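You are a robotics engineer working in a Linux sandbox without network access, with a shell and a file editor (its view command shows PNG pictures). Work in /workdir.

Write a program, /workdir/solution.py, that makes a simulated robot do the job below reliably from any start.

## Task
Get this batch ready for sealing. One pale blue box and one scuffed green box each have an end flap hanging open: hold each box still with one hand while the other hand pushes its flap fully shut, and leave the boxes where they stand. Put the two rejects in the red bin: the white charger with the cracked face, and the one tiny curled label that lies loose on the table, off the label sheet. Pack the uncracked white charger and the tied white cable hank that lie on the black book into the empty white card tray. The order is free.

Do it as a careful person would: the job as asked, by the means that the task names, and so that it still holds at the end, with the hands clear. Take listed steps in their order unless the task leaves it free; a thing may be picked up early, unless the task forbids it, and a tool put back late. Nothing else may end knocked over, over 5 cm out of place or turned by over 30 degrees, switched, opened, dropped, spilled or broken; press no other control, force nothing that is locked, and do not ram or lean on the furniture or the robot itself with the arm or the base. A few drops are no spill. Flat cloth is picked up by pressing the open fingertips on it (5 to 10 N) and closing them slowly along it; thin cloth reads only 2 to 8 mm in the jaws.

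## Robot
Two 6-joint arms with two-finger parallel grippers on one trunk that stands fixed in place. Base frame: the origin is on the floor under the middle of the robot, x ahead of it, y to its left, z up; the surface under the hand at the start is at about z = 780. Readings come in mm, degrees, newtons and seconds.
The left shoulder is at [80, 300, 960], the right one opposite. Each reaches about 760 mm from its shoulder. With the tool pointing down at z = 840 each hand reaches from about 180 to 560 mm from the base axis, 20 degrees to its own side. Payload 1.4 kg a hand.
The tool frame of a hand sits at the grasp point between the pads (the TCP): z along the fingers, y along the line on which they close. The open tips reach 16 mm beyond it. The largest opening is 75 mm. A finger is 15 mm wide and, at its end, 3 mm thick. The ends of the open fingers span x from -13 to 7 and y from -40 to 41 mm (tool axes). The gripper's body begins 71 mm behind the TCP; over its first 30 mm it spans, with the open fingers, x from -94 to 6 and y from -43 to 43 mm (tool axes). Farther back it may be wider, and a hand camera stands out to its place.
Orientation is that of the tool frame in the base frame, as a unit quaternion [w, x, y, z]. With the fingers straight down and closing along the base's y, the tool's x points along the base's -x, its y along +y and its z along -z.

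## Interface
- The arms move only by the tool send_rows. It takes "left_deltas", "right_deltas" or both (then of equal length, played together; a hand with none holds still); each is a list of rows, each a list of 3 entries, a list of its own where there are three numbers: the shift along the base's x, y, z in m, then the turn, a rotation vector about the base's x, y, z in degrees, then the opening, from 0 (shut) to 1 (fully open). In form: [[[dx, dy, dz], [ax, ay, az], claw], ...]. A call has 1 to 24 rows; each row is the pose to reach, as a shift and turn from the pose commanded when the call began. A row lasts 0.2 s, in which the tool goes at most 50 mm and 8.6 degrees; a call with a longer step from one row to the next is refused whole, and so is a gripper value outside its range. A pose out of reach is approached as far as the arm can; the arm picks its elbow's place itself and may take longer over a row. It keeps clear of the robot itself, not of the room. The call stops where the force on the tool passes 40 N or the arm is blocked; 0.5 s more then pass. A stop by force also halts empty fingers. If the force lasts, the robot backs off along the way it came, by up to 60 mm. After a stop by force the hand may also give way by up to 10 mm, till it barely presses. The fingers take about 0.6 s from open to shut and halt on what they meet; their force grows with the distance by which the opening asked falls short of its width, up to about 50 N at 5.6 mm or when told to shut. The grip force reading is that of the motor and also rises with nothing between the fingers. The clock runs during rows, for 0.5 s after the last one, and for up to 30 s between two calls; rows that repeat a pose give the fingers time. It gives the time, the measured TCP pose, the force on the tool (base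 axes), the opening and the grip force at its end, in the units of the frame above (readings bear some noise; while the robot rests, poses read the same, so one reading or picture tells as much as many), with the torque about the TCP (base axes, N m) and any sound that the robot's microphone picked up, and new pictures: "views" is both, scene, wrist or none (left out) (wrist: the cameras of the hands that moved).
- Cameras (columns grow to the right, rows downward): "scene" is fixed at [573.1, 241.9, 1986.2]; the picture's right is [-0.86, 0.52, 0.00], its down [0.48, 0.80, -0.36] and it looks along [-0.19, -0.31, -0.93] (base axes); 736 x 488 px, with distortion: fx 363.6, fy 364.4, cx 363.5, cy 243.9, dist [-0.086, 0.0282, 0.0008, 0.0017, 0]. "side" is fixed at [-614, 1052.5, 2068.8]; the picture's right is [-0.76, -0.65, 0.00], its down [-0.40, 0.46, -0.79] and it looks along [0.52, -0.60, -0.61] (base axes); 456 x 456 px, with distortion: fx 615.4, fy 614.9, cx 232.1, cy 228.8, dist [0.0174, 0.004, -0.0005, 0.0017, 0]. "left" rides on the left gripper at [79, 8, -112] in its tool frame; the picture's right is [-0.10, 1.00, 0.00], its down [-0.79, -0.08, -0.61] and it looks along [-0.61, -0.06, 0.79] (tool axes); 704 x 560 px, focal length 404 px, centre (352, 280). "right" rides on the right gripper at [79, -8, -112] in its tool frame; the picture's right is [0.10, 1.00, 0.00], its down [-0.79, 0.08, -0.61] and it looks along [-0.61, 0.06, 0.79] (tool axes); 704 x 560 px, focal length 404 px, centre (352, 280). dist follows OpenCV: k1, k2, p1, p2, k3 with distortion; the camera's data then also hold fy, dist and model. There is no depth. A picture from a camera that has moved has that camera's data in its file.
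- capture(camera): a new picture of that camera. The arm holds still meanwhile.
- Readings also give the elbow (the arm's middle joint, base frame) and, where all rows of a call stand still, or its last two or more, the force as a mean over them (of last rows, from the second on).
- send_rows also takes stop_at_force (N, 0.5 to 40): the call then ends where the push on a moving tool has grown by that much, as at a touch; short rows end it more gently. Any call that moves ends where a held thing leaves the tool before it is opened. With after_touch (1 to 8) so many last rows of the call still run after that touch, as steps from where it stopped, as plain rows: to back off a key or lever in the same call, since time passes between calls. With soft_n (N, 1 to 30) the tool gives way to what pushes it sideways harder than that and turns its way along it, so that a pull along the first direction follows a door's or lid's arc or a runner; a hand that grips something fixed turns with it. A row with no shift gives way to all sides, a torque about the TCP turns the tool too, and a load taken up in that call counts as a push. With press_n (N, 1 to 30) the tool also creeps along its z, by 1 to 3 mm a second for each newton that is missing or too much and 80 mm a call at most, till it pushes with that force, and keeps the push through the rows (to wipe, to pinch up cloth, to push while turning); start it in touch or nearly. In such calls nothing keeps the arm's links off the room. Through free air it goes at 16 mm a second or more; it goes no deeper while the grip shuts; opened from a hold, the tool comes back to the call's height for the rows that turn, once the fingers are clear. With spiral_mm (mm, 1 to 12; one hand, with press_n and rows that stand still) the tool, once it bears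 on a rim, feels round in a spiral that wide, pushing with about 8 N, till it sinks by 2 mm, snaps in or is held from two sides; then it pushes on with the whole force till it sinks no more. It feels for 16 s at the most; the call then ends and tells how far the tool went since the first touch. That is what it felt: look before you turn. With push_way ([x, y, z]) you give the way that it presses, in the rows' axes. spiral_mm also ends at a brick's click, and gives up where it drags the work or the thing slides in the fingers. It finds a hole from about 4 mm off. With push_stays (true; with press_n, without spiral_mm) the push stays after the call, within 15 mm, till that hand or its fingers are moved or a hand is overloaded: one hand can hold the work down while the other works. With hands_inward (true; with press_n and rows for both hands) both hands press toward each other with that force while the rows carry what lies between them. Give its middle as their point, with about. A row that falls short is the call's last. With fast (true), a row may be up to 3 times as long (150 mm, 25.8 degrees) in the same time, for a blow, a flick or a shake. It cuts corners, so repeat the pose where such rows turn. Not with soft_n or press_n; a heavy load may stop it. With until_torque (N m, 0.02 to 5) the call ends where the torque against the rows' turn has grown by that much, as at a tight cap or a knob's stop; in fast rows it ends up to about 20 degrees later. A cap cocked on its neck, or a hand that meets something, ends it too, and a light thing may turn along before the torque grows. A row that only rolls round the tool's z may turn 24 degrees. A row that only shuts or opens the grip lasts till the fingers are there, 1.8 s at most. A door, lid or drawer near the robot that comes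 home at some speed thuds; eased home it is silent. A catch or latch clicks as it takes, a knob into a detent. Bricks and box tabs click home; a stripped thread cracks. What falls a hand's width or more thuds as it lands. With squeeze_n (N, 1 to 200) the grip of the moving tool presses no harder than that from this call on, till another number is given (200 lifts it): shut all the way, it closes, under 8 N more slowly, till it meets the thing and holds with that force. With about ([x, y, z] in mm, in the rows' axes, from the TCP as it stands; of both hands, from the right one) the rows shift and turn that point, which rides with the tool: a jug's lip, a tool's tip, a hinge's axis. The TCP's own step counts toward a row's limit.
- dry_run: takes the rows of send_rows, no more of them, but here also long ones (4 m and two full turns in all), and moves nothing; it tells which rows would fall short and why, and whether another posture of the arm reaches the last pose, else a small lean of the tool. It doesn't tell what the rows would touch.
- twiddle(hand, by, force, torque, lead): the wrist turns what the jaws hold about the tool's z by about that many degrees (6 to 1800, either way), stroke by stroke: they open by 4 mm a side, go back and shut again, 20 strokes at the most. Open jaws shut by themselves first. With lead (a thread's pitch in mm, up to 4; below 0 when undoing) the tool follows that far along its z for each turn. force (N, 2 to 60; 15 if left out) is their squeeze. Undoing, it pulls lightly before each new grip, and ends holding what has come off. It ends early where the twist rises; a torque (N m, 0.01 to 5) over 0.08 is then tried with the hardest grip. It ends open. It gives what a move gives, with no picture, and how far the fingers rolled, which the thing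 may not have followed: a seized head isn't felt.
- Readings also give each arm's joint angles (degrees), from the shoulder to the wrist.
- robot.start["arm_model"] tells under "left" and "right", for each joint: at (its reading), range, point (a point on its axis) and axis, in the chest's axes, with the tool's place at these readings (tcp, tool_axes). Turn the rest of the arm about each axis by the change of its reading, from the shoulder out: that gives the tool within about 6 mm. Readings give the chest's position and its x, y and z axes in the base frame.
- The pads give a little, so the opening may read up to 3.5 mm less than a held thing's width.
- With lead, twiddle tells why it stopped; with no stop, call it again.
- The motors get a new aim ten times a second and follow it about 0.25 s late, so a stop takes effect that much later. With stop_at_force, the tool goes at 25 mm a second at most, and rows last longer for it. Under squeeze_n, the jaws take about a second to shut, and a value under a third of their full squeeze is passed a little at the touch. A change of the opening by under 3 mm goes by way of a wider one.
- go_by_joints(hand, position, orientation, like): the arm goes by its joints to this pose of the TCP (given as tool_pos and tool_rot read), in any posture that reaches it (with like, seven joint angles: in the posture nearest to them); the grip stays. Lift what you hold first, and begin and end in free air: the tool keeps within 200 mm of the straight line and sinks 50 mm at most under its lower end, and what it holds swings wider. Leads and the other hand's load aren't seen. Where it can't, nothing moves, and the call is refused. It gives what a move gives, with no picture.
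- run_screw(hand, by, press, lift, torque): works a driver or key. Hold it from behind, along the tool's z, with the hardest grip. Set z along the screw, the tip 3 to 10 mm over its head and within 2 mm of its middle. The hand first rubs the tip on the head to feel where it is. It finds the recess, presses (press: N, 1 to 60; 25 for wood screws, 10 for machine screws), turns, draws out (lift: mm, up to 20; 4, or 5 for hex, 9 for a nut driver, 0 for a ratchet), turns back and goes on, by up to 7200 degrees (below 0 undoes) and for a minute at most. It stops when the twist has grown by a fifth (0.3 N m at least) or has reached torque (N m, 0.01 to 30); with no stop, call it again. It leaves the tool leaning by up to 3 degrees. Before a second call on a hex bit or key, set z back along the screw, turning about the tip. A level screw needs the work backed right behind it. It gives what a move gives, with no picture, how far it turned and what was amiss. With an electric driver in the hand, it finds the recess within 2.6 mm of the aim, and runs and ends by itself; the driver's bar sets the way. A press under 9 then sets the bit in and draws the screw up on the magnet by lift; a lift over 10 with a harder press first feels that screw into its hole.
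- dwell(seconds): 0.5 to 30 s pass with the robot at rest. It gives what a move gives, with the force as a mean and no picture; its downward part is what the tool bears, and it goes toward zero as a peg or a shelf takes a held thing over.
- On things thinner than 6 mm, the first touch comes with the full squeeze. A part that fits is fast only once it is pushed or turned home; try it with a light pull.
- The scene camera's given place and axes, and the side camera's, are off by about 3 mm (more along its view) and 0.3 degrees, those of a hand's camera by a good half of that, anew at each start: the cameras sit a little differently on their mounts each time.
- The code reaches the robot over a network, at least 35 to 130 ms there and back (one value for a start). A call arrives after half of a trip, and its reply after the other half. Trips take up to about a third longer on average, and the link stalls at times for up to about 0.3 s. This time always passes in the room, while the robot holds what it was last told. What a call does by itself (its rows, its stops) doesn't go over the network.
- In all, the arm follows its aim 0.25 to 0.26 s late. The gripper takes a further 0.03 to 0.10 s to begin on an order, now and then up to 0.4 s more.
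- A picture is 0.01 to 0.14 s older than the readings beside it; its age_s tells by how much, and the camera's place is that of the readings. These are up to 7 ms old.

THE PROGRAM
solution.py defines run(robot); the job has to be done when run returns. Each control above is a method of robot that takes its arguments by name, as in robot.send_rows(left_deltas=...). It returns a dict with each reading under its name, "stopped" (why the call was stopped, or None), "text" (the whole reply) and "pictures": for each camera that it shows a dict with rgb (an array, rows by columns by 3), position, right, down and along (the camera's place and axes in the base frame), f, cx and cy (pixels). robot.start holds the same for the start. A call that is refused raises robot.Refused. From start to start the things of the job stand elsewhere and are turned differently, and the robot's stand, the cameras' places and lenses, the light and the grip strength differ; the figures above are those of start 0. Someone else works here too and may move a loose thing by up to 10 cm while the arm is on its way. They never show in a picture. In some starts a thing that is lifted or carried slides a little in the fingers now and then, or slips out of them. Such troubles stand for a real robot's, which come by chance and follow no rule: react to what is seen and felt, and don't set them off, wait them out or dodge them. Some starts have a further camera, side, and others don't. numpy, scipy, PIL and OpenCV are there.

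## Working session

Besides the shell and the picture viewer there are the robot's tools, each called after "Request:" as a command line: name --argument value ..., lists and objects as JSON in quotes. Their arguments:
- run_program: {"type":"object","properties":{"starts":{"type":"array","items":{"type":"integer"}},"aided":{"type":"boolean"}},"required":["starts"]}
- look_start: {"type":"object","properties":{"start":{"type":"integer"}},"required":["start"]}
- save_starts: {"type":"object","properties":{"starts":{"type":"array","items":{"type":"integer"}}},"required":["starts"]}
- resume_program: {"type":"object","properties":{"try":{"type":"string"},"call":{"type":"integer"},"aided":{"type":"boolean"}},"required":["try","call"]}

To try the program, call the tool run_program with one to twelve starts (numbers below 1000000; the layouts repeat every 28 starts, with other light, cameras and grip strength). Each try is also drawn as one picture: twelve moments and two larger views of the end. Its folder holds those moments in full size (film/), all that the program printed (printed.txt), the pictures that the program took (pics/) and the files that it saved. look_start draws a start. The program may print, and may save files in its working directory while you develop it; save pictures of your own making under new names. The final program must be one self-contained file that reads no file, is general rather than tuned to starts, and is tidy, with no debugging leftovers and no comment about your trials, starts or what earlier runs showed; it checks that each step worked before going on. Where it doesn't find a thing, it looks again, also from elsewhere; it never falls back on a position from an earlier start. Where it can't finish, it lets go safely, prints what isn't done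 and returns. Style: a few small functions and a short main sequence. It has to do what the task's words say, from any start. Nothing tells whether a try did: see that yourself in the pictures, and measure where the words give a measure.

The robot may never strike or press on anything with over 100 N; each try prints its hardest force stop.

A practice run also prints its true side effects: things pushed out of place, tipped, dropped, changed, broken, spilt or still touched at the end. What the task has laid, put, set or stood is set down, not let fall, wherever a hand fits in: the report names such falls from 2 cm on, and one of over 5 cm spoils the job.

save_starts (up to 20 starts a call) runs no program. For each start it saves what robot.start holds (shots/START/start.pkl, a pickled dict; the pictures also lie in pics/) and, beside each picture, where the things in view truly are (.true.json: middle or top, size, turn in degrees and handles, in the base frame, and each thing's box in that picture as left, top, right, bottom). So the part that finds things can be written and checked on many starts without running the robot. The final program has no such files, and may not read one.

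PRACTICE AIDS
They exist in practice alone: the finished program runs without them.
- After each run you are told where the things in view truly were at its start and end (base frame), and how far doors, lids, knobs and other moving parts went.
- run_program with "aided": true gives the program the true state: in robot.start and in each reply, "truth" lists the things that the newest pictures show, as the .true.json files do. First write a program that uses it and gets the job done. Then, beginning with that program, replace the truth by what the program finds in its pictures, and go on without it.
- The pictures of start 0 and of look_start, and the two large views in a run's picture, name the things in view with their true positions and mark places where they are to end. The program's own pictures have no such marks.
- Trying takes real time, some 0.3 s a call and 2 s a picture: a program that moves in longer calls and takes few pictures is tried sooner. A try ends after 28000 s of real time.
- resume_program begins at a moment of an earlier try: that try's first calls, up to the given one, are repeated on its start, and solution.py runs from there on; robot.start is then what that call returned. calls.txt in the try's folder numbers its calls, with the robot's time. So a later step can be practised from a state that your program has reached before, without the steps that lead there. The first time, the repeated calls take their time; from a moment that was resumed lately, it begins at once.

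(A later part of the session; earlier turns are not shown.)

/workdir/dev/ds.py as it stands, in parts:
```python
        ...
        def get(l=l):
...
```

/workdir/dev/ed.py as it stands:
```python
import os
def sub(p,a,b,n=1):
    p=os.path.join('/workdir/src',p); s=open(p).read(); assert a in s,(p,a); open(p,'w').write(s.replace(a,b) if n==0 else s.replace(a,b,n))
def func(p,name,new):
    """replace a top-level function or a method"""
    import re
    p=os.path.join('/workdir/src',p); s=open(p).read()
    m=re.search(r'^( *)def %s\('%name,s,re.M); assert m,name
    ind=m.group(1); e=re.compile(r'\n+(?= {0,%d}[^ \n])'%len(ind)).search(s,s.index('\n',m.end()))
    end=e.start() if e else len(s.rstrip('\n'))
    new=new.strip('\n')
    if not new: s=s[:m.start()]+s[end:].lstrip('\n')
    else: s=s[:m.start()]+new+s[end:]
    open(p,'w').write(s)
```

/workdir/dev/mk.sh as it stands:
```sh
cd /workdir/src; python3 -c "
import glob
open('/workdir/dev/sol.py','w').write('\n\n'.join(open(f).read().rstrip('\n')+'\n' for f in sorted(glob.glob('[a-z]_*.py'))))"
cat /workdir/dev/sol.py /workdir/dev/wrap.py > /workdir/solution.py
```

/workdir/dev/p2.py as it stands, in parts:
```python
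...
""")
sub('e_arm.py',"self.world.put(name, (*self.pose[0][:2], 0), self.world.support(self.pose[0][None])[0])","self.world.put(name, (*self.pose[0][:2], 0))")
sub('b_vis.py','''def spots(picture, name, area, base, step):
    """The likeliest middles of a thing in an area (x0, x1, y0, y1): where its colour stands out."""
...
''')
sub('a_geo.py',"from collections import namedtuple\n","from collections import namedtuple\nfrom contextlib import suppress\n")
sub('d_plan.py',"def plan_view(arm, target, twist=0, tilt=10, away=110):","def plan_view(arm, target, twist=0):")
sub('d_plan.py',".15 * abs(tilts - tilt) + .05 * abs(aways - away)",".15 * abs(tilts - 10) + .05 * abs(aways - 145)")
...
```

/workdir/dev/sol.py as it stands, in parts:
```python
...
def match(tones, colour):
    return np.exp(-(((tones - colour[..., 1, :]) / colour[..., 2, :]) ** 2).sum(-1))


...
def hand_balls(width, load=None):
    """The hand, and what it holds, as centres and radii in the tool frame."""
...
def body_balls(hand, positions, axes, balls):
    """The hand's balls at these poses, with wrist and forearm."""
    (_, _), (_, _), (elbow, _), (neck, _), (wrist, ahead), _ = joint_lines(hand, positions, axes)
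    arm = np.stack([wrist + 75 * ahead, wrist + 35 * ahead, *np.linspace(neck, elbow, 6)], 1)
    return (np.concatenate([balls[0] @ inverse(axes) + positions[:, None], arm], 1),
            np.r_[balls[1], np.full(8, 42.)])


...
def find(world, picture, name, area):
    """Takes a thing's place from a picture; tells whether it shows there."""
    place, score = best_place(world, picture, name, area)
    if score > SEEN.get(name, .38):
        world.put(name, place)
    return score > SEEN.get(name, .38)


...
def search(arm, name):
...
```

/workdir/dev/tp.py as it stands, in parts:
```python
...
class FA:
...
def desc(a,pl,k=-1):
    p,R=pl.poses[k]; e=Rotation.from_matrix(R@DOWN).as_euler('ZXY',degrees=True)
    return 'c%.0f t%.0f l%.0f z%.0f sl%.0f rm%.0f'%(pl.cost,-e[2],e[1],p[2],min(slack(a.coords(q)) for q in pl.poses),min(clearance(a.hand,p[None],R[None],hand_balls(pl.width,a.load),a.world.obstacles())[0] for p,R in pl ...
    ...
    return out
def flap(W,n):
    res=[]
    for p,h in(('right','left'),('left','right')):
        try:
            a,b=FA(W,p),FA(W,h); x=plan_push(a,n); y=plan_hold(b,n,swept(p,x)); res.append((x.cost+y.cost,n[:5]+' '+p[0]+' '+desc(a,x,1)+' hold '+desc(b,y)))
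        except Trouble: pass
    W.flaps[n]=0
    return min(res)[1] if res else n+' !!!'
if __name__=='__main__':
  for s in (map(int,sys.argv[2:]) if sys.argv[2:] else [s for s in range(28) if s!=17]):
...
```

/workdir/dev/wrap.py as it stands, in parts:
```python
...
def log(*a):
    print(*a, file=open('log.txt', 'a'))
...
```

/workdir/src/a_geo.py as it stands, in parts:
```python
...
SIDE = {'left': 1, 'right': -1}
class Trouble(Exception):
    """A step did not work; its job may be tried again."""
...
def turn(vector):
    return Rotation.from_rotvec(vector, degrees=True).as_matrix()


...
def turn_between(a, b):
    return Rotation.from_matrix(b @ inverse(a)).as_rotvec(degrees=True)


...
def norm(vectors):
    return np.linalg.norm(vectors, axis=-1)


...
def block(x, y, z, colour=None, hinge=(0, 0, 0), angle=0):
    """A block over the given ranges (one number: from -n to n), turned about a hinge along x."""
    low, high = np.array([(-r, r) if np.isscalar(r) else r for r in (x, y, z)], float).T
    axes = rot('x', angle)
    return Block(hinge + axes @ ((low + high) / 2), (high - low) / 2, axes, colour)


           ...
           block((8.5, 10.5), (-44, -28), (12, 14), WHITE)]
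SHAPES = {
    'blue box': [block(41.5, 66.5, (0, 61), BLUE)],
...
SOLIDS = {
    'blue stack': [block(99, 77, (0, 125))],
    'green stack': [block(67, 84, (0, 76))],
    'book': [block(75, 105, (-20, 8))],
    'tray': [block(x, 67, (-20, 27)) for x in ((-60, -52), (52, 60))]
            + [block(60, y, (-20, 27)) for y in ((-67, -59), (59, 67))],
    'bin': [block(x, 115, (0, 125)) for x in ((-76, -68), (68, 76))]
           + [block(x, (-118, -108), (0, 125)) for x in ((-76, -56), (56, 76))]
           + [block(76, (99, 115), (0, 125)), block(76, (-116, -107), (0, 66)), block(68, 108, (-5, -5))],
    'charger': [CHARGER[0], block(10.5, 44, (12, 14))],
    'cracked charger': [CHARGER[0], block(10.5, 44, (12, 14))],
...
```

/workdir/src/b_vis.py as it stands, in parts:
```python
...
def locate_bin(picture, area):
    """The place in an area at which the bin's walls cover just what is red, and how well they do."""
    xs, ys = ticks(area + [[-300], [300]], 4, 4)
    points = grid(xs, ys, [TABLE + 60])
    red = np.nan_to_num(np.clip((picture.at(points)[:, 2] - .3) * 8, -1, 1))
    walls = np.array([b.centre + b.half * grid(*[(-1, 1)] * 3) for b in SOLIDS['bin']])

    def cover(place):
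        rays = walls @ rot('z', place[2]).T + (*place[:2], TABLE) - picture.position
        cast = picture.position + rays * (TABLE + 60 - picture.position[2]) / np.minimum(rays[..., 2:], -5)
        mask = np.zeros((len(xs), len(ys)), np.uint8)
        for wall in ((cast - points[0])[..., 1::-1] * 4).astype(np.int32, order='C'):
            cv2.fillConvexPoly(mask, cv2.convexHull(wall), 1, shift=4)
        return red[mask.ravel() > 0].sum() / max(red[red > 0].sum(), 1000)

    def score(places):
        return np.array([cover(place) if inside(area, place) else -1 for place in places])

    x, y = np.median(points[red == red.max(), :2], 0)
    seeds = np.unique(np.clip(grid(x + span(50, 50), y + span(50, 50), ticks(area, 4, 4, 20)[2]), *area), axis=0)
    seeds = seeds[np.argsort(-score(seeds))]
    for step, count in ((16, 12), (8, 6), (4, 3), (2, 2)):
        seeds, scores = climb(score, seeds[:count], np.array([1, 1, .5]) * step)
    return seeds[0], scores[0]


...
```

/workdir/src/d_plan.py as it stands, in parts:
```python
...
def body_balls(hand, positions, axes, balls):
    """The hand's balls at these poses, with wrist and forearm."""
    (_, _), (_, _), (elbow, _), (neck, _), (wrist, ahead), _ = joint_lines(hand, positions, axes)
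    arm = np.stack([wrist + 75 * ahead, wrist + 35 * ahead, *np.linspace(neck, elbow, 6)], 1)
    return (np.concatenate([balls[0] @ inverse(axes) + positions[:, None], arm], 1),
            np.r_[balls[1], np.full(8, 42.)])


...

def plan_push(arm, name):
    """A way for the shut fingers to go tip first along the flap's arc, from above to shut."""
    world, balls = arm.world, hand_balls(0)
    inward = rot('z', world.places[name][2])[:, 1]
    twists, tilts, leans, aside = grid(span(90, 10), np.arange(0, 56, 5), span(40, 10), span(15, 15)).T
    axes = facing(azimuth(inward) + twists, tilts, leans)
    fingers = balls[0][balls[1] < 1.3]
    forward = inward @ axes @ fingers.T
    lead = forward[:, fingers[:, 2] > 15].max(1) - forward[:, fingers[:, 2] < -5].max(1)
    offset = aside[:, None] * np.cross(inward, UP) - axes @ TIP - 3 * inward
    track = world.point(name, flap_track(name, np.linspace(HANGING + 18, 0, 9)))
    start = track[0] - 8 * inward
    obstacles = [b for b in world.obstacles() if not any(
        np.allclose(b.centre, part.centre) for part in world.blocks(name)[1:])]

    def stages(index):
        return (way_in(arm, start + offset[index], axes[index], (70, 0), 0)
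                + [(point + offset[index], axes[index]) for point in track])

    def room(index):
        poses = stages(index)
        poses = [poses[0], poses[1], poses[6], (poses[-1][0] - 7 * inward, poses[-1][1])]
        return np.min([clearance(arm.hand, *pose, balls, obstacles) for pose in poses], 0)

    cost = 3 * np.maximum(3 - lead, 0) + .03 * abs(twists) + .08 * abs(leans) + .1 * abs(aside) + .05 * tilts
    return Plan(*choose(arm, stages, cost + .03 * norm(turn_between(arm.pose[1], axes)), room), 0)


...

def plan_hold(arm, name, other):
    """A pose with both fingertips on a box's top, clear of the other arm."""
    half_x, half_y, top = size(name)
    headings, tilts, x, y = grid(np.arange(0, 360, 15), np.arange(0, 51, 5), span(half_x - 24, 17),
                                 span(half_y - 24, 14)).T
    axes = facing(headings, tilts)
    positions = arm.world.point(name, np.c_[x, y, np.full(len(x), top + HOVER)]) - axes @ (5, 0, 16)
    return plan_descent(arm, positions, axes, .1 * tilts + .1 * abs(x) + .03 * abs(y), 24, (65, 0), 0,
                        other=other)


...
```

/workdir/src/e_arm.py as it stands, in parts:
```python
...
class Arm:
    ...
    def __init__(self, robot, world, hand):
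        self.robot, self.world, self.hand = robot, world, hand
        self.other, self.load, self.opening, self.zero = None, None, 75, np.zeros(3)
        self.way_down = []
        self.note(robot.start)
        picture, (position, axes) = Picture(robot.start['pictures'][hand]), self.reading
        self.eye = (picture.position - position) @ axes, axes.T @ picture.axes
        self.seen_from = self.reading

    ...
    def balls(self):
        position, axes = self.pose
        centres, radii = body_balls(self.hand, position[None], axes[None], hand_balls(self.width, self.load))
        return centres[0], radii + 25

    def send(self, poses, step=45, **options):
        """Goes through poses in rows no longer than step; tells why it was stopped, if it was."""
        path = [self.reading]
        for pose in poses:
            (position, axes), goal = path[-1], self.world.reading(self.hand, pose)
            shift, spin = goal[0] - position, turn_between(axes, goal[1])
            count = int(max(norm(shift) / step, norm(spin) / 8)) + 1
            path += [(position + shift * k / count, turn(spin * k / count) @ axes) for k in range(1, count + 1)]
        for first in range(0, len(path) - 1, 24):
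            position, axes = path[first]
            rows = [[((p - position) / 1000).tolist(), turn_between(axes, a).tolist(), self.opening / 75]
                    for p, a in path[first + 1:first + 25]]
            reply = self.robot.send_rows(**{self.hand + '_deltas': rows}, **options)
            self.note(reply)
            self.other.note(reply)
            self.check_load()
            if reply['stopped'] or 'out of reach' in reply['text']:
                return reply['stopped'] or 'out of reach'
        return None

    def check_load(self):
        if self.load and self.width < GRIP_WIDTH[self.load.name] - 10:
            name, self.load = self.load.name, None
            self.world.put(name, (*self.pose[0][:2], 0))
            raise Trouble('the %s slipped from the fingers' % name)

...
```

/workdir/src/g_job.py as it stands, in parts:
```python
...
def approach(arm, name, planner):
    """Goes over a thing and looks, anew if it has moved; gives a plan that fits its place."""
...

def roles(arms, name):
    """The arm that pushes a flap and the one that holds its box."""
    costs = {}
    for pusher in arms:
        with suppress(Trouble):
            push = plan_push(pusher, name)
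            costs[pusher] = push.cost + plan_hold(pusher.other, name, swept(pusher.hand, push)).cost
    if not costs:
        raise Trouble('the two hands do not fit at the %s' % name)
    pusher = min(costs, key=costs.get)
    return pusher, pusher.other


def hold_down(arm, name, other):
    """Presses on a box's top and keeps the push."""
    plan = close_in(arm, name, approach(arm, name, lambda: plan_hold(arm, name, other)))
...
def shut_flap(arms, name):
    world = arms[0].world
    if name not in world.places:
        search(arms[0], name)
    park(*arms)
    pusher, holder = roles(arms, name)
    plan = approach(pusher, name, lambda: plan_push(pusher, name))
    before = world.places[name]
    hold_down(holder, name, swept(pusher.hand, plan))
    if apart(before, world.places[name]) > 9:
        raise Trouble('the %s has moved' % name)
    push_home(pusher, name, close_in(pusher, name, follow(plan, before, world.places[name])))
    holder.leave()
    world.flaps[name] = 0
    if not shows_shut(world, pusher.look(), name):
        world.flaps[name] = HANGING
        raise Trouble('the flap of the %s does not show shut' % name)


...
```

```bash
cd /workdir/dev; cat > cal2.py <<'E'
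from tv import *
import pickle,re
from scipy.optimize import minimize
D=pickle.load(open('/workdir/runs/012_start0/cal.pkl','rb'))
S=[]
for a,b,pa,rb,g,t in D:
    if 'every row' in t: S.append(({a:pa,b:rb[-1]},0,g)); continue
    m=re.search(r'row (\d+): the arm would meet the other arm; short by ([\d.]+) mm',t)
    if not m or int(m[1])<9: print(t[:110]); continue
    k=int(m[1])-1; S.append(({a:pa,b:rb[k]},1,g)); p0,p1=rb[k-1],rb[k]; f=1-float(m[2])/norm(p1[0]-p0[0])
    S.append(({a:pa,b:(p0[0]+f*(p1[0]-p0[0]),turn(f*turn_between(p0[1],p1[1]))@p0[1])},.5,g))
hb=hand_balls(0); n=len(hb[1]); part=np.r_[np.where(hb[0][:,2]>-56,0,np.where(hb[0][:,0]>20,2,1)),[3,3,4,5,5,5,5,6]]
N=['fing','body','cam','wrist','neck','fore','elbow']
def gaps(P):
    c=[body_balls(h,P[h][0][None],P[h][1][None],hb) for h in SIDE]
    G=norm(c[0][0][0][:,None]-c[1][0][0][None])-c[0][1][:,None]-c[1][1][None]
    return np.array([[G[part==i][:,part==j].min() for j in range(7)] for i in range(7)])
X=np.array([gaps(P) for P,y,g in S]); Y=np.array([y for P,y,g in S])
print([(y,(Y==y).sum()) for y in (0,.5,1)])
B=X[Y==.5]; import collections; d=collections.defaultdict(list)
for G in B:
    i,j=np.unravel_index(G.argmin(),G.shape); d[tuple(sorted((N[i],N[j])))].append(round(G.min()))
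for k,v in d.items(): print(k,sorted(v))
def f(m,X): return (X-m[:,None]-m[None]).min((1,2))
r=minimize(lambda m:np.mean(np.where(f(m,B)>0,6,1)*abs(f(m,B)))+.3*np.mean(np.maximum(-f(m,X[Y==0]),0)),np.full(7,8.),method='Powell'); print(dict(zip(N,r.x.round())),np.percentile(f(r.x,B),[0,10,50,90,100]))
E
python3 cal2.py
```

```text
[(0, np.int64(327)), (0.5, np.int64(23)), (1, np.int64(23))]
('body', 'wrist') [-3, 2, 2, 7, 8, 8, 9]
('body', 'cam') [-18, -9]
('fore', 'wrist') [-15, -5, 1]
('elbow', 'neck') [19]
('body', 'body') [-6, 10]
('fore', 'neck') [16]
('neck', 'wrist') [-4]
('body', 'fing') [-8, -7, -4]
('cam', 'wrist') [-15, -7]
('wrist', 'wrist') [1]
{'fing': np.float64(-72.0), 'body': np.float64(1.0), 'cam': np.float64(-15.0), 'wrist': np.float64(8.0), 'neck': np.float64(10.0), 'fore': np.float64(-103.0), 'elbow': np.float64(9.0)} [-24.6 -14.5  -2.7   0.    5.6]
```

```bash
cd /workdir/dev; cat > p3.py <<'E'
from ed import *
sub('d_plan.py',"np.r_[balls[1], np.full(8, 42.)])","np.r_[balls[1], 42, 42, np.full(6, 51)])")
func('d_plan.py','swept','''
def swept(arm, plan):
    """The balls that an arm fills along a plan, with its berth."""
    poses = plan.poses[:2] + plan.poses[2::4]
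    centres, radii = body_balls(arm.hand, *map(np.array, zip(*poses)), hand_balls(plan.width))
    return centres.reshape(-1, 3), np.tile(radii, len(poses)) + arm.berth
''')
sub('d_plan.py',"def plan_push(arm, name):","def plan_push(arm, name, other=None):")
sub('d_plan.py',"*pose, balls, obstacles) for pose in poses]","*pose, balls, obstacles, other) for pose in poses]")
sub('d_plan.py',"def plan_hold(arm, name, other):","def plan_hold(arm, name, other=None):")
sub('e_arm.py',"        self.way_down = []\n","        self.way_down, self.berth = [], 18\n")
sub('e_arm.py',"radii + 25","radii + 12")
sub('e_arm.py',"            self.check_load()\n","            self.check_load()\n            self.berth = min(self.berth + 4 * ('the other arm' in reply['text']), 34)\n")
func('g_job.py','roles','''
def roles(arms, name):
    """The arm that pushes a flap, and the room that it leaves to the one that holds the box."""
    options = []
    for pusher, hold_first in itertools.product(arms, (False, True)):
        holder = pusher.other
        with suppress(Trouble):
            spared = swept(holder, plan_hold(holder, name)) if hold_first else None
            push = plan_push(pusher, name, spared)
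            hold = plan_hold(holder, name, swept(pusher, push))
            options.append((push.cost + hold.cost, pusher, swept(holder, hold)))
    if not options:
        raise Trouble('the two hands do not fit at the %s' % name)
    return min(options, key=lambda option: option[0])[1:]
''')
sub('g_job.py',"""    pusher, holder = roles(arms, name)
    plan = approach(pusher, name, lambda: plan_push(pusher, name))
    before = world.places[name]
    hold_down(holder, name, swept(pusher.hand, plan))
""","""    pusher, spared = roles(arms, name)
    holder = pusher.other
    plan = approach(pusher, name, lambda: plan_push(pusher, name, spared))
    before = world.places[name]
    hold_down(holder, name, swept(pusher, plan))
""")
sub('a_geo.py',"""    'bin': [block(x, 115, (0, 125)) for x in ((-76, -68), (68, 76))]
           + [block(x, (-118, -108), (0, 125)) for x in ((-76, -56), (56, 76))]
           + [block(76, (99, 115), (0, 125)), block(76, (-116, -107), (0, 66)), block(68, 108, (-5, -5))],
""","""    'bin': [wall._replace(half=wall.half + (3, 3, 0)) for wall in BIN_WALLS[1:]],
""")
sub('a_geo.py',"SHAPES = {","""BIN_WALLS = [block(72, (-114, 110), (0, 4)), block(74, (104, 114), (0, 125)), block(72, (-114, -110), (0, 65)),
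             *[block(x, (-115, 110), (0, 125)) for x in ((-74, -70), (70, 74))],
             *[block(x, (-117, -112), (0, 125)) for x in ((-74, -58), (58, 74))]]
SHAPES = {""")
sub('b_vis.py',"for b in SOLIDS['bin']])","for b in BIN_WALLS])")
s=open('tp.py').read()
i=s.index('def flap('); j=s.index("if __name__")
s=s[:i]+'''def flap(W,n):
    a,b=FA(W,'left'),FA(W,'right'); a.other=b; b.other=a; a.berth=b.berth=int(os.environ.get('B',18))
    try:
        p,sp=roles((a,b),n); x=plan_push(p,n,sp); y=plan_hold(p.other,n,swept(p,x)); r=n[:5]+' '+p.hand[0]+' '+desc(p,x,-1)+' hold '+desc(p.other,y)
    except Trouble: r=n+' !!!'
    W.flaps[n]=0
    return r
import os
'''+s[j:]
open('tp.py','w').write(s)
E
python3 p3.py; sh mk.sh; python3 t9.py | grep '|'; (B=26 timeout 500 python3 tp.py f 0 1 2 3 4 6 7 8 11 14 18 21 > o2.txt 2>&1 &) ; timeout 500 python3 tp.py f 0 1 2 3 4 6 7 8 11 14 18 21 > o1.txt 2>&1; sleep 20; cut -c1-170 o1.txt; cut -c1-80 o2.txt
```

```text
   | 6 [-2. -7.  0.] 0.952/0.951/0.931 0.4s | 51 [-4. -6. -1.] 0.898/0.913/0.697 0.2s | 54 [  -8.   -6. -180.] 0.989/0.991/0.990 0.2s | 57 [24. 14.  0.] 0.989/0.994/0.993 0.2s
   | 5 [ 7. -2.  0.] 0.968/0.967/0.940 0.4s | 45 [0. 0. 1.] 0.965/0.964/0.964 0.2s | 47 [-6.  0.  1.] 0.961/0.962/0.960 0.2s | 84 [4. 0. 2.] 0.959/0.962/0.841 0.2s | 88 [4. 0. 2.] 0.963/0.964/0.764 0.2s
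   | 5 [-7.  0. -1.] 0.959/0.959/0.925 0.4s | 145 [16. -4.  0.] 0.965/0.919/0.828 0.2s | 148 [-2.  4.  2.] 0.958/0.965/0.817 0.2s
   | 6 [ 4. -3.  0.] 0.952/0.955/0.934 0.4s | 51 [ -6. -30.   3.] 0.974/0.877/0.874 0.2s | 54 [ -6. -28.   3.] 0.975/0.920/0.879 0.2s | 91 [ -44.  -88. -176.] 0.987/0.983/0.985 0.2s | 93 [ -32.  -68. -175.] 0.982/0.960/0.982 0.2s
0 blue  l c11 t25 l20 z831 sl47 rm-0 hold c11 t40 l0 z864 sl21 rm7 | green r c9 t50 l0 z801 sl27 rm-1 hold c3 t-0 l0 z839 sl23 rm8 29s
1 blue  l c8 t50 l-10 z829 sl31 rm-1 hold c12 t50 l0 z863 sl20 rm7 | green r c9 t25 l20 z803 sl45 rm-1 hold c4 t10 l0 z840 sl22 rm8 20s
2 blue  l c11 t-0 l30 z831 sl40 rm0 hold c9 t30 l0 z865 sl32 rm8 | green r c9 t50 l0 z801 sl32 rm-1 hold c3 t-0 l0 z839 sl25 rm8 27s
3 blue  l c11 t25 l20 z831 sl53 rm-0 hold c12 t45 l0 z864 sl35 rm7 | green r c9 t25 l20 z803 sl38 rm-1 hold c4 t-0 l0 z839 sl18 rm8 26s
4 blue  l c10 t50 l-20 z828 sl18 rm-1 hold c9 t30 l0 z865 sl34 rm8 | green r c9 t15 l30 z803 sl47 rm-1 hold c5 t15 l0 z840 sl18 rm8 20s
6 blue  l c12 t45 l20 z829 sl28 rm-1 hold c10 t25 l0 z866 sl23 rm8 | green r c9 t15 l30 z803 sl40 rm-1 hold c4 t10 l0 z840 sl20 rm8 26s
7 blue  l c11 t30 l20 z831 sl38 rm-0 hold c11 t45 l0 z864 sl28 rm7 | green r c9 t25 l20 z803 sl33 rm-1 hold c4 t5 l0 z839 sl21 rm8 26s
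8 blue  l c8 t50 l0 z829 sl44 rm-1 hold c13 t50 l0 z863 sl28 rm7 | green r c9 t25 l20 z803 sl55 rm-1 hold c4 t5 l0 z839 sl22 rm8 19s
11 blue  l c11 t25 l20 z831 sl44 rm-0 hold c12 t35 l0 z865 sl28 rm7 | green r c10 t50 l0 z801 sl25 rm-1 hold c3 t-0 l0 z839 sl19 rm8 29s
14 blue  l c8 t50 l0 z829 sl42 rm-1 hold c16 t50 l0 z863 sl32 rm7 | green r c9 t25 l20 z803 sl49 rm-1 hold c4 t5 l0 z839 sl18 rm8 22s
18 blue  l c11 t35 l20 z830 sl35 rm-0 hold c8 t-0 l0 z865 sl10 rm8 | green r c10 t15 l30 z803 sl27 rm-1 hold c4 t5 l0 z839 sl19 rm8 23s
21 blue  r c11 t0 l-30 z831 sl50 rm0 hold c23 t50 l0 z863 sl12 rm7 | green r c9 t25 l20 z803 sl44 rm-1 hold c3 t-0 l0 z839 sl22 rm8 25s
0 blue  l c11 t25 l20 z831 sl47 rm-0 hold c12 t50 l0 z863 sl22 rm7 | green r c9 
1 blue  l c8 t50 l-10 z829 sl31 rm-1 hold c13 t50 l0 z863 sl24 rm7 | green r c9 
2 blue  l c11 t-0 l30 z831 sl40 rm0 hold c9 t35 l0 z865 sl38 rm7 | green r c9 t5
3 blue  l c11 t25 l20 z831 sl53 rm-0 hold c14 t50 l0 z863 sl37 rm7 | green r c9 
4 blue  l c10 t50 l-20 z828 sl18 rm-1 hold c10 t45 l0 z864 sl39 rm7 | green r c9
6 blue  l c12 t45 l20 z829 sl28 rm-1 hold c11 t45 l0 z864 sl23 rm7 | green r c9 
7 blue  l c11 t30 l20 z831 sl38 rm-0 hold c13 t45 l0 z864 sl25 rm7 | green r c9 
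8 blue  l c8 t50 l0 z829 sl44 rm-1 hold c13 t50 l0 z863 sl28 rm7 | green r c9 t2
11 blue  l c11 t25 l20 z831 sl44 rm-0 hold c15 t45 l0 z864 sl11 rm7 | green r c1
14 blue  r c15 t45 l30 z828 sl12 rm-1 hold c10 t50 l0 z863 sl22 rm7 | green r c9
18 blue  l c11 t35 l20 z830 sl35 rm-0 hold c11 t-0 l0 z865 sl10 rm8 | green r c1
```

```bash
cd /workdir/dev; pgrep -af tp.py; tail -1 o2.txt | cut -c1-100; python3 -c "
from ed import *
sub('e_arm.py','= [], 18','= [], 22')"; sh mk.sh; python3 -c "
import ast; ast.parse(open('/workdir/solution.py').read()); print('ok')"; python3 -m pyflakes sol.py 2>&1 | head; grep -n "berth" sol.py
cat > sm.py <<'E'
"""summary of runs: troubles, stops, check results"""
import sys,glob,re
for d in sorted(glob.glob('/workdir/runs/%s_start*'%sys.argv[1]),key=lambda s:int(s.split('start')[1])):
    L=open(d+'/log.txt').read().split('\n'); print('==',d.split('/')[-1],L[-2][:60]); n=0; last=''
    for l in L:
        m=re.match(r' +(\d+) ',l)
        if m: n=m[1]
        if l.startswith('!!'):
            if l.split()[-4:]!=last: print('  @%s'%n,l[:130])
            last=l.split()[-4:]
        elif 'LOST' in l or ("['" in l and "['heard: thud']" not in l): print('  @%s'%n,l[l.find('[\'') if "['" in l else 0:][:200])
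        elif l.startswith('> search') and 'label' not in l or l.startswith('> put_back') or 'Error' in l: print('  @%s'%n,l[:130])
        elif l.startswith('  best') and ' d [' in l:
            v=[float(x) for x in re.search(r'd \[(.*?)\]',l)[1].split()]; sc=float(re.search(r'\] ([-\d.]+) d',l)[1])
            if max(map(abs,v[:2]))>12 and sc>.38 and not(' bin ' in l and sc<.6) and '-v' in sys.argv: print('   ',l[:100])
    print('   lower',' '.join('%.0f'%float(l.split()[1]) for l in L if l.startswith('  =lower')))
E
```

```text
21 blue  r c25 t40 l-40 z827 sl4 rm-1 hold c8 t35 l0 z865 sl36 rm7 | green r c9 t15 l30 z803 sl51 rm
ok
python3.13: No module named pyflakes
922:    """The balls that an arm fills along a plan, with its berth."""
925:    return centres.reshape(-1, 3), np.tile(radii, len(poses)) + arm.berth
977:        self.way_down, self.berth = [], 22
1019:            self.berth = min(self.berth + 4 * ('the other arm' in reply['text']), 34)
```

Request:
run_program --starts '[1,3,4,5,6,7]'

```text
start 1: the program ran to its end; ended at 1139 s after 519 calls; force stops 0; side effects: label stray on the floor; picture: runs/013_start1/film.png
truly, at the start (base frame, mm): unsealed speaker box middle [570.0, -160.0, 811.0], turned -90.0 degrees; flap of the unsealed speaker box middle [479.0, -160.0, 801.0], turned to 51.4 degrees (shut 0.0, open 70.0); scuffed charger box middle [420.0, 10.0, 799.0], turned 0.0 degrees; flap of the scuffed charger box middle [420.0, -78.0, 802.0], turned to 47.6 degrees (shut 0.0, open 70.0); cracked wall charger middle [597.0, -421.0, 793.0], turned -81.0 degrees; reject bin top [548.0, -615.0, 784.0], turned 123.0 degrees; curled stray label middle [480.0, -300.0, 780.0], turned -90.0 degrees; wall charger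 middle [533.0, 371.0, 806.0], turned -149.0 degrees; card tray inside top [570.0, 138.0, 782.0], turned 3.0 degrees; tied cable hank middle [590.0, 284.0, 801.0], turned -67.0 degrees; curled stray label end middle [474.0, -300.0, 784.0], turned to -64.0 degrees (shut 0.0, open 90.0); tally book middle [550.0, 320.0, 786.0], turned 0.0 degrees; rear flap of the scuffed charger box middle [420.0, 84.0, 796.0], turned to 0.0 degrees (shut 0.0, open 70.0); card tray middle [570.0, 138.0, 793.0], turned 3.0 degrees; seal label middle [696.0, -269.0, 811.0], turned 97.0 degrees; flap of the sealed charger box marked b middle [698.0, -269.0, 799.0], turned to 0.0 degrees (shut 0.0, open 70.0)
truly, at the end (base frame, mm): unsealed speaker box middle [573.0, -159.0, 811.0], turned -90.0 degrees; flap of the unsealed speaker box middle [508.0, -159.0, 812.0], turned to -0.0 degrees (shut 0.0, open 70.0); scuffed charger box middle [421.0, 8.0, 799.0], turned 0.0 degrees; flap of the scuffed charger box middle [421.0, -66.0, 796.0], turned to 0.0 degrees (shut 0.0, open 70.0); cracked wall charger middle [532.0, -603.0, 797.0], turned -164.0 degrees; reject bin top [548.0, -615.0, 784.0], turned 123.0 degrees; wall charger middle [563.0, 155.0, 797.0], turned -88.0 degrees; card tray inside top [570.0, 138.0, 782.0], turned 3.0 degrees; tied cable hank middle [587.0, 282.0, 801.0], turned -66.0 degrees
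truly, parts that move: flap of the unsealed speaker box turns from 0 (shut) to 70 (open) degrees: 51.4 at the start, -0 to 51.5 on the way, -0 at the end; flap of the scuffed charger box turns from 0 (shut) to 70 (open) degrees: 47.6 at the start, -0 to 48 on the way, 0 at the end; curled stray label end turns from 0 (shut) to 90 (open) degrees: -64 at the start, -88.1 to 37.2 on the way, -14.2 at the end; rear flap of the scuffed charger box turns from 0 (shut) to 70 (open) degrees: 0 at the start, 0 to 0 on the way, 0 at the end; flap of the sealed charger box marked b turns from 0 (shut) to 70 (open) degrees: 0 at the start, 0 to 0 on the way, 0 at the end; seal end of the sealed speaker box marked f turns from 0 (shut) to 90 (open) degrees: 90 at the start, 90 to 90 on the way, 90 at the end; flap of the loosely sealed speaker box turns from 0 (shut) to 70 (open) degrees: -0 at the start, -0 to -0 on the way, -0 at the end; end of the label in the first column of the first  turns from 0 (shut) to 90 (open) degrees: -0 at the start, -0 to -0 on the way, -0 at the end
Not done: bin the label, since the label was not found.
Not done: pack the hank, since the left hand finds no free way.

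start 3: the program ran to its end; ended at 637 s after 311 calls; force stops 0; side effects: none; picture: runs/013_start3/film.png
truly, at the start (base frame, mm): unsealed speaker box middle [520.0, -110.0, 811.0], turned -90.0 degrees; flap of the unsealed speaker box middle [429.0, -110.0, 801.0], turned to 51.4 degrees (shut 0.0, open 70.0); scuffed charger box middle [370.0, 60.0, 799.0], turned 0.0 degrees; flap of the scuffed charger box middle [370.0, -28.0, 802.0], turned to 47.6 degrees (shut 0.0, open 70.0); cracked wall charger middle [476.0, -237.0, 793.0], turned -85.0 degrees; reject bin top [447.0, -506.0, 784.0], turned -114.0 degrees; curled stray label middle [430.0, -250.0, 780.0], turned -90.0 degrees; wall charger middle [523.0, 441.0, 806.0], turned 44.0 degrees; card tray inside top [523.0, 125.0, 782.0], turned -86.0 degrees; tied cable hank middle [494.0, 355.0, 801.0], turned 115.0 degrees; tally book middle [500.0, 370.0, 786.0], turned 0.0 degrees; rear flap of the scuffed charger box middle [370.0, 134.0, 796.0], turned to 0.0 degrees (shut 0.0, open 70.0); reject bin middle [447.0, -506.0, 842.0], turned -114.0 degrees; card tray middle [523.0, 125.0, 793.0], turned -86.0 degrees; pocket speaker middle [526.0, -110.0, 805.0], turned -90.0 degrees; flap of the sealed speaker box marked f middle [658.0, -331.0, 874.0], turned to -0.0 degrees (shut 0.0, open 70.0)
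truly, at the end (base frame, mm): unsealed speaker box middle [509.0, -115.0, 811.0], turned -92.0 degrees; flap of the unsealed speaker box middle [443.0, -114.0, 812.0], turned to -0.0 degrees (shut 0.0, open 70.0); scuffed charger box middle [371.0, 60.0, 799.0], turned 0.0 degrees; flap of the scuffed charger box middle [371.0, -14.0, 796.0], turned to 0.0 degrees (shut 0.0, open 70.0); cracked wall charger middle [460.0, -513.0, 797.0], turned -114.0 degrees; reject bin top [447.0, -506.0, 784.0], turned -114.0 degrees; wall charger middle [523.0, 441.0, 806.0], turned 44.0 degrees; card tray inside top [524.0, 125.0, 782.0], turned -86.0 degrees; tied cable hank middle [487.0, 124.0, 792.0], turned 4.0 degrees; reject bin middle [447.0, -506.0, 842.0], turned -114.0 degrees
truly, parts that move: flap of the unsealed speaker box turns from 0 (shut) to 70 (open) degrees: 51.4 at the start, -0 to 51.5 on the way, -0 at the end; flap of the scuffed charger box turns from 0 (shut) to 70 (open) degrees: 47.6 at the start, -0 to 48 on the way, 0 at the end; rear flap of the scuffed charger box turns from 0 (shut) to 70 (open) degrees: 0 at the start, 0 to 0 on the way, 0 at the end; flap of the sealed speaker box marked f turns from 0 (shut) to 70 (open) degrees: -0 at the start, -0 to -0 on the way, -0 at the end; seal end of the sealed speaker box marked f turns from 0 (shut) to 90 (open) degrees: 90 at the start, 90 to 90 on the way, 90 at the end; flap of the sealed charger box marked c turns from 0 (shut) to 70 (open) degrees: 0 at the start, 0 to 0 on the way, 0 at the end; end of the label in the second column of the secon turns from 0 (shut) to 90 (open) degrees: 0 at the start, 0 to 0 on the way, 0 at the end; end of the label in the first column of the first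  turns from 0 (shut) to 90 (open) degrees: -0 at the start, -0 to -0 on the way, -0 at the end
Not done: pack the charger, since the charger is no longer where it was.
Not done: shut the blue box, since the two hands do not fit at the blue box.

start 4: the program ran to its end; ended at 1438 s after 658 calls; force stops 0; side effects: stock spk was pushed out of place; picture: runs/013_start4/film.png
truly, at the start (base frame, mm): unsealed speaker box middle [570.0, -210.0, 811.0], turned -90.0 degrees; flap of the unsealed speaker box middle [479.0, -210.0, 801.0], turned to 51.4 degrees (shut 0.0, open 70.0); scuffed charger box middle [420.0, -40.0, 799.0], turned 0.0 degrees; flap of the scuffed charger box middle [420.0, -128.0, 802.0], turned to 47.6 degrees (shut 0.0, open 70.0); cracked wall charger middle [532.0, -370.0, 793.0], turned -15.0 degrees; reject bin top [502.0, -577.0, 784.0], turned 144.0 degrees; curled stray label middle [480.0, -350.0, 780.0], turned -90.0 degrees; wall charger middle [596.0, 219.0, 806.0], turned -74.0 degrees; card tray inside top [578.0, 36.0, 782.0], turned -159.0 degrees; tied cable hank middle [515.0, 207.0, 801.0], turned -169.0 degrees; curled stray label end middle [474.0, -350.0, 784.0], turned to -64.0 degrees (shut 0.0, open 90.0); tally book middle [550.0, 270.0, 786.0], turned 0.0 degrees; pocket speaker middle [576.0, -210.0, 805.0], turned -90.0 degrees; rear flap of the scuffed charger box middle [420.0, 34.0, 796.0], turned to 0.0 degrees (shut 0.0, open 70.0); reject bin middle [502.0, -577.0, 842.0], turned 144.0 degrees; flap of the sealed charger box marked b middle [698.0, -319.0, 799.0], turned to 0.0 degrees (shut 0.0, open 70.0)
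truly, at the end (base frame, mm): unsealed speaker box middle [506.0, -212.0, 811.0], turned -93.0 degrees; flap of the unsealed speaker box middle [441.0, -208.0, 812.0], turned to 0.0 degrees (shut 0.0, open 70.0); scuffed charger box middle [416.0, -38.0, 799.0], turned 2.0 degrees; flap of the scuffed charger box middle [419.0, -112.0, 796.0], turned to 0.0 degrees (shut 0.0, open 70.0); cracked wall charger middle [527.0, -593.0, 797.0], turned -40.0 degrees; reject bin top [502.0, -577.0, 784.0], turned 144.0 degrees; wall charger middle [565.0, 56.0, 797.0], turned -71.0 degrees; card tray inside top [578.0, 37.0, 782.0], turned -159.0 degrees; tied cable hank middle [476.0, 228.0, 801.0], turned 14.0 degrees; reject bin middle [502.0, -577.0, 842.0], turned 144.0 degrees
truly, parts that move: flap of the unsealed speaker box turns from 0 (shut) to 70 (open) degrees: 51.4 at the start, -0 to 51.7 on the way, 0 at the end; flap of the scuffed charger box turns from 0 (shut) to 70 (open) degrees: 47.6 at the start, -0 to 48 on the way, 0 at the end; curled stray label end turns from 0 (shut) to 90 (open) degrees: -64 at the start, -89.4 to 125.4 on the way, 118.5 at the end; rear flap of the scuffed charger box turns from 0 (shut) to 70 (open) degrees: 0 at the start, 0 to 0 on the way, 0 at the end; flap of the sealed charger box marked b turns from 0 (shut) to 70 (open) degrees: 0 at the start, 0 to 0 on the way, 0 at the end; seal end of the sealed speaker box marked f turns from 0 (shut) to 90 (open) degrees: 90 at the start, 90 to 90 on the way, 90 at the end; end of the label in the first column of the first  turns from 0 (shut) to 90 (open) degrees: -0 at the start, -0 to -0 on the way, -0 at the end; end of the label in the first column of the second turns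 from 0 (shut) to 90 (open) degrees: 0 at the start, 0 to 0 on the way, 0 at the end
Not done: bin the label, since the label was not found.
Not done: pack the hank, since the hank does not show at one place.

start 5: the program ran to its end; ended at 1300 s after 575 calls; force stops 0; side effects: stock spk was pushed out of place; picture: runs/013_start5/film.png
truly, at the start (base frame, mm): unsealed speaker box middle [520.0, -110.0, 811.0], turned -90.0 degrees; flap of the unsealed speaker box middle [429.0, -110.0, 801.0], turned to 51.4 degrees (shut 0.0, open 70.0); scuffed charger box middle [370.0, 60.0, 799.0], turned 0.0 degrees; flap of the scuffed charger box middle [370.0, -28.0, 802.0], turned to 47.6 degrees (shut 0.0, open 70.0); cracked wall charger middle [524.0, -244.0, 793.0], turned 50.0 degrees; reject bin top [397.0, -531.0, 784.0], turned -96.0 degrees; curled stray label middle [430.0, -250.0, 780.0], turned -90.0 degrees; wall charger middle [500.0, 425.0, 806.0], turned -44.0 degrees; card tray inside top [531.0, 113.0, 782.0], turned 9.0 degrees; tied cable hank middle [490.0, 289.0, 801.0], turned -73.0 degrees; tally book middle [500.0, 370.0, 786.0], turned 0.0 degrees; rear flap of the scuffed charger box middle [370.0, 134.0, 796.0], turned to 0.0 degrees (shut 0.0, open 70.0); reject bin middle [397.0, -531.0, 842.0], turned -96.0 degrees; pocket speaker middle [526.0, -110.0, 805.0], turned -90.0 degrees; card tray middle [531.0, 113.0, 793.0], turned 9.0 degrees; flap of the sealed charger box marked c middle [652.0, -221.0, 832.0], turned to 0.0 degrees (shut 0.0, open 70.0)
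truly, at the end (base frame, mm): unsealed speaker box middle [447.0, -203.0, 811.0], turned -93.0 degrees; flap of the unsealed speaker box middle [382.0, -200.0, 812.0], turned to -0.0 degrees (shut 0.0, open 70.0); scuffed charger box middle [370.0, 59.0, 799.0], turned 0.0 degrees; flap of the scuffed charger box middle [371.0, -15.0, 796.0], turned to 0.0 degrees (shut 0.0, open 70.0); cracked wall charger middle [372.0, -528.0, 797.0], turned 84.0 degrees; reject bin top [397.0, -531.0, 784.0], turned -95.0 degrees; wall charger middle [522.0, 130.0, 797.0], turned -75.0 degrees; card tray inside top [531.0, 113.0, 782.0], turned 9.0 degrees; tied cable hank middle [539.0, 83.0, 791.0], turned -93.0 degrees; reject bin middle [397.0, -531.0, 842.0], turned -95.0 degrees
truly, parts that move: flap of the unsealed speaker box turns from 0 (shut) to 70 (open) degrees: 51.4 at the start, -0 to 51.6 on the way, -0 at the end; flap of the scuffed charger box turns from 0 (shut) to 70 (open) degrees: 47.6 at the start, -0 to 48 on the way, 0 at the end; rear flap of the scuffed charger box turns from 0 (shut) to 70 (open) degrees: 0 at the start, 0 to 0 on the way, 0 at the end; flap of the sealed charger box marked c turns from 0 (shut) to 70 (open) degrees: 0 at the start, 0 to 0 on the way, 0 at the end; seal end of the loosely sealed speaker box turns from 0 (shut) to 90 (open) degrees: 22 at the start, 22 to 22 on the way, 22 at the end; flap of the loosely sealed speaker box turns from 0 (shut) to 70 (open) degrees: -0 at the start, -0 to -0 on the way, -0 at the end; end of the label in the first column of the first  turns from 0 (shut) to 90 (open) degrees: -0 at the start, -0 to -0 on the way, -0 at the end; end of the label in the second column of the first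 turns from 0 (shut) to 90 (open) degrees: -0 at the start, -0 to -0 on the way, -0 at the end
Not done: bin the label, since the label was not found.
Not done: shut the blue box, since the right hand does not bear on the blue box.

start 6: the program ran to its end; ended at 1376 s after 627 calls; force stops 0; side effects: none; picture: runs/013_start6/film.png
truly, at the start (base frame, mm): unsealed speaker box middle [520.0, -210.0, 811.0], turned -90.0 degrees; flap of the unsealed speaker box middle [429.0, -210.0, 801.0], turned to 51.4 degrees (shut 0.0, open 70.0); scuffed charger box middle [370.0, -40.0, 799.0], turned 0.0 degrees; flap of the scuffed charger box middle [370.0, -128.0, 802.0], turned to 47.6 degrees (shut 0.0, open 70.0); cracked wall charger middle [566.0, -425.0, 793.0], turned 71.0 degrees; reject bin top [493.0, -651.0, 784.0], turned 144.0 degrees; curled stray label middle [430.0, -350.0, 780.0], turned -90.0 degrees; wall charger middle [506.0, 311.0, 806.0], turned -82.0 degrees; card tray inside top [540.0, -40.0, 782.0], turned -112.0 degrees; tied cable hank middle [508.0, 219.0, 801.0], turned -169.0 degrees; tally book middle [500.0, 270.0, 786.0], turned 0.0 degrees; pocket speaker middle [526.0, -210.0, 805.0], turned -90.0 degrees; flap of the sealed charger box marked c middle [652.0, -321.0, 832.0], turned to 0.0 degrees (shut 0.0, open 70.0); flap of the sealed charger box marked b middle [648.0, -319.0, 799.0], turned to 0.0 degrees (shut 0.0, open 70.0); rear flap of the scuffed charger box middle [370.0, 34.0, 796.0], turned to 0.0 degrees (shut 0.0, open 70.0); flap of the sealed speaker box marked f middle [658.0, -431.0, 874.0], turned to -0.0 degrees (shut 0.0, open 70.0)
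truly, at the end (base frame, mm): unsealed speaker box middle [496.0, -243.0, 811.0], turned -103.0 degrees; flap of the unsealed speaker box middle [432.0, -228.0, 812.0], turned to -0.0 degrees (shut 0.0, open 70.0); scuffed charger box middle [370.0, -42.0, 799.0], turned 0.0 degrees; flap of the scuffed charger box middle [371.0, -116.0, 796.0], turned to 0.0 degrees (shut 0.0, open 70.0); cracked wall charger middle [520.0, -664.0, 797.0], turned -16.0 degrees; reject bin top [493.0, -651.0, 784.0], turned 144.0 degrees; wall charger middle [533.0, -20.0, 797.0], turned -108.0 degrees; card tray inside top [539.0, -40.0, 782.0], turned -113.0 degrees; tied cable hank middle [509.0, 220.0, 801.0], turned -167.0 degrees; reject bin middle [493.0, -651.0, 842.0], turned 144.0 degrees
truly, parts that move: flap of the unsealed speaker box turns from 0 (shut) to 70 (open) degrees: 51.4 at the start, -0 to 51.5 on the way, -0 at the end; flap of the scuffed charger box turns from 0 (shut) to 70 (open) degrees: 47.6 at the start, -0 to 48.3 on the way, 0 at the end; flap of the sealed charger box marked c turns from 0 (shut) to 70 (open) degrees: 0 at the start, 0 to 0 on the way, 0 at the end; flap of the sealed charger box marked b turns from 0 (shut) to 70 (open) degrees: 0 at the start, 0 to 0 on the way, 0 at the end; rear flap of the scuffed charger box turns from 0 (shut) to 70 (open) degrees: 0 at the start, 0 to 0 on the way, 0 at the end; flap of the sealed speaker box marked f turns from 0 (shut) to 70 (open) degrees: -0 at the start, -0 to -0 on the way, -0 at the end; flap of the sealed speaker box marked d turns from 0 (shut) to 70 (open) degrees: 0 at the start, 0 to 0 on the way, 0 at the end; end of the label in the third column of the first  turns from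 0 (shut) to 90 (open) degrees: -0 at the start, -0 to -0 on the way, -0 at the end
Not done: bin the label, since the label was not found.
Not done: pack the hank, since the left hand finds no free way.

start 7: the program ran to its end; ended at 897 s after 418 calls; force stops 0; side effects: none; picture: runs/013_start7/film.png
truly, at the start (base frame, mm): unsealed speaker box middle [520.0, -160.0, 811.0], turned -90.0 degrees; flap of the unsealed speaker box middle [429.0, -160.0, 801.0], turned to 51.4 degrees (shut 0.0, open 70.0); scuffed charger box middle [370.0, 10.0, 799.0], turned 0.0 degrees; flap of the scuffed charger box middle [370.0, -78.0, 802.0], turned to 47.6 degrees (shut 0.0, open 70.0); cracked wall charger middle [521.0, -322.0, 793.0], turned -5.0 degrees; reject bin top [452.0, -576.0, 784.0], turned 146.0 degrees; curled stray label middle [430.0, -300.0, 780.0], turned -90.0 degrees; wall charger middle [486.0, 349.0, 806.0], turned 170.0 degrees; card tray inside top [577.0, 113.0, 782.0], turned -94.0 degrees; tied cable hank middle [518.0, 254.0, 801.0], turned -89.0 degrees; tally book middle [500.0, 320.0, 786.0], turned 0.0 degrees; pocket speaker middle [526.0, -160.0, 805.0], turned -90.0 degrees; rear flap of the scuffed charger box middle [370.0, 84.0, 796.0], turned to 0.0 degrees (shut 0.0, open 70.0); flap of the sealed charger box marked c middle [652.0, -271.0, 832.0], turned to 0.0 degrees (shut 0.0, open 70.0); seal label middle [646.0, -269.0, 811.0], turned 97.0 degrees; seal label middle [648.0, -258.0, 820.0], turned -83.0 degrees
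truly, at the end (base frame, mm): unsealed speaker box middle [524.0, -156.0, 811.0], turned -89.0 degrees; flap of the unsealed speaker box middle [458.0, -157.0, 812.0], turned to -0.0 degrees (shut 0.0, open 70.0); scuffed charger box middle [371.0, 7.0, 799.0], turned 0.0 degrees; flap of the scuffed charger box middle [371.0, -67.0, 796.0], turned to 0.0 degrees (shut 0.0, open 70.0); cracked wall charger middle [430.0, -611.0, 797.0], turned -33.0 degrees; reject bin top [452.0, -576.0, 784.0], turned 146.0 degrees; wall charger middle [584.0, 123.0, 797.0], turned 87.0 degrees; card tray inside top [577.0, 113.0, 782.0], turned -94.0 degrees; tied cable hank middle [689.0, 44.0, 788.0], turned 179.0 degrees; reject bin middle [452.0, -576.0, 842.0], turned 146.0 degrees
truly, parts that move: flap of the unsealed speaker box turns from 0 (shut) to 70 (open) degrees: 51.4 at the start, -0 to 51.5 on the way, -0 at the end; flap of the scuffed charger box turns from 0 (shut) to 70 (open) degrees: 47.6 at the start, -0 to 48 on the way, 0 at the end; rear flap of the scuffed charger box turns from 0 (shut) to 70 (open) degrees: 0 at the start, 0 to 0 on the way, 0 at the end; flap of the sealed charger box marked c turns from 0 (shut) to 70 (open) degrees: 0 at the start, 0 to 0 on the way, 0 at the end; seal end of the sealed charger box marked b turns from 0 (shut) to 90 (open) degrees: 90.3 at the start, 90.3 to 90.3 on the way, 90.3 at the end; seal end of the sealed speaker box marked f turns from 0 (shut) to 90 (open) degrees: 90 at the start, 90 to 90 on the way, 90 at the end; flap of the sealed speaker box marked f turns from 0 (shut) to 70 (open) degrees: -0 at the start, -0 to -0 on the way, -0 at the end; end of the label in the first column of the first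  turns from 0 (shut) to 90 (open) degrees: -0 at the start, -0 to 0.2 on the way, 0.2 at the end
Not done: bin the label, since the label does not show at one place.
```

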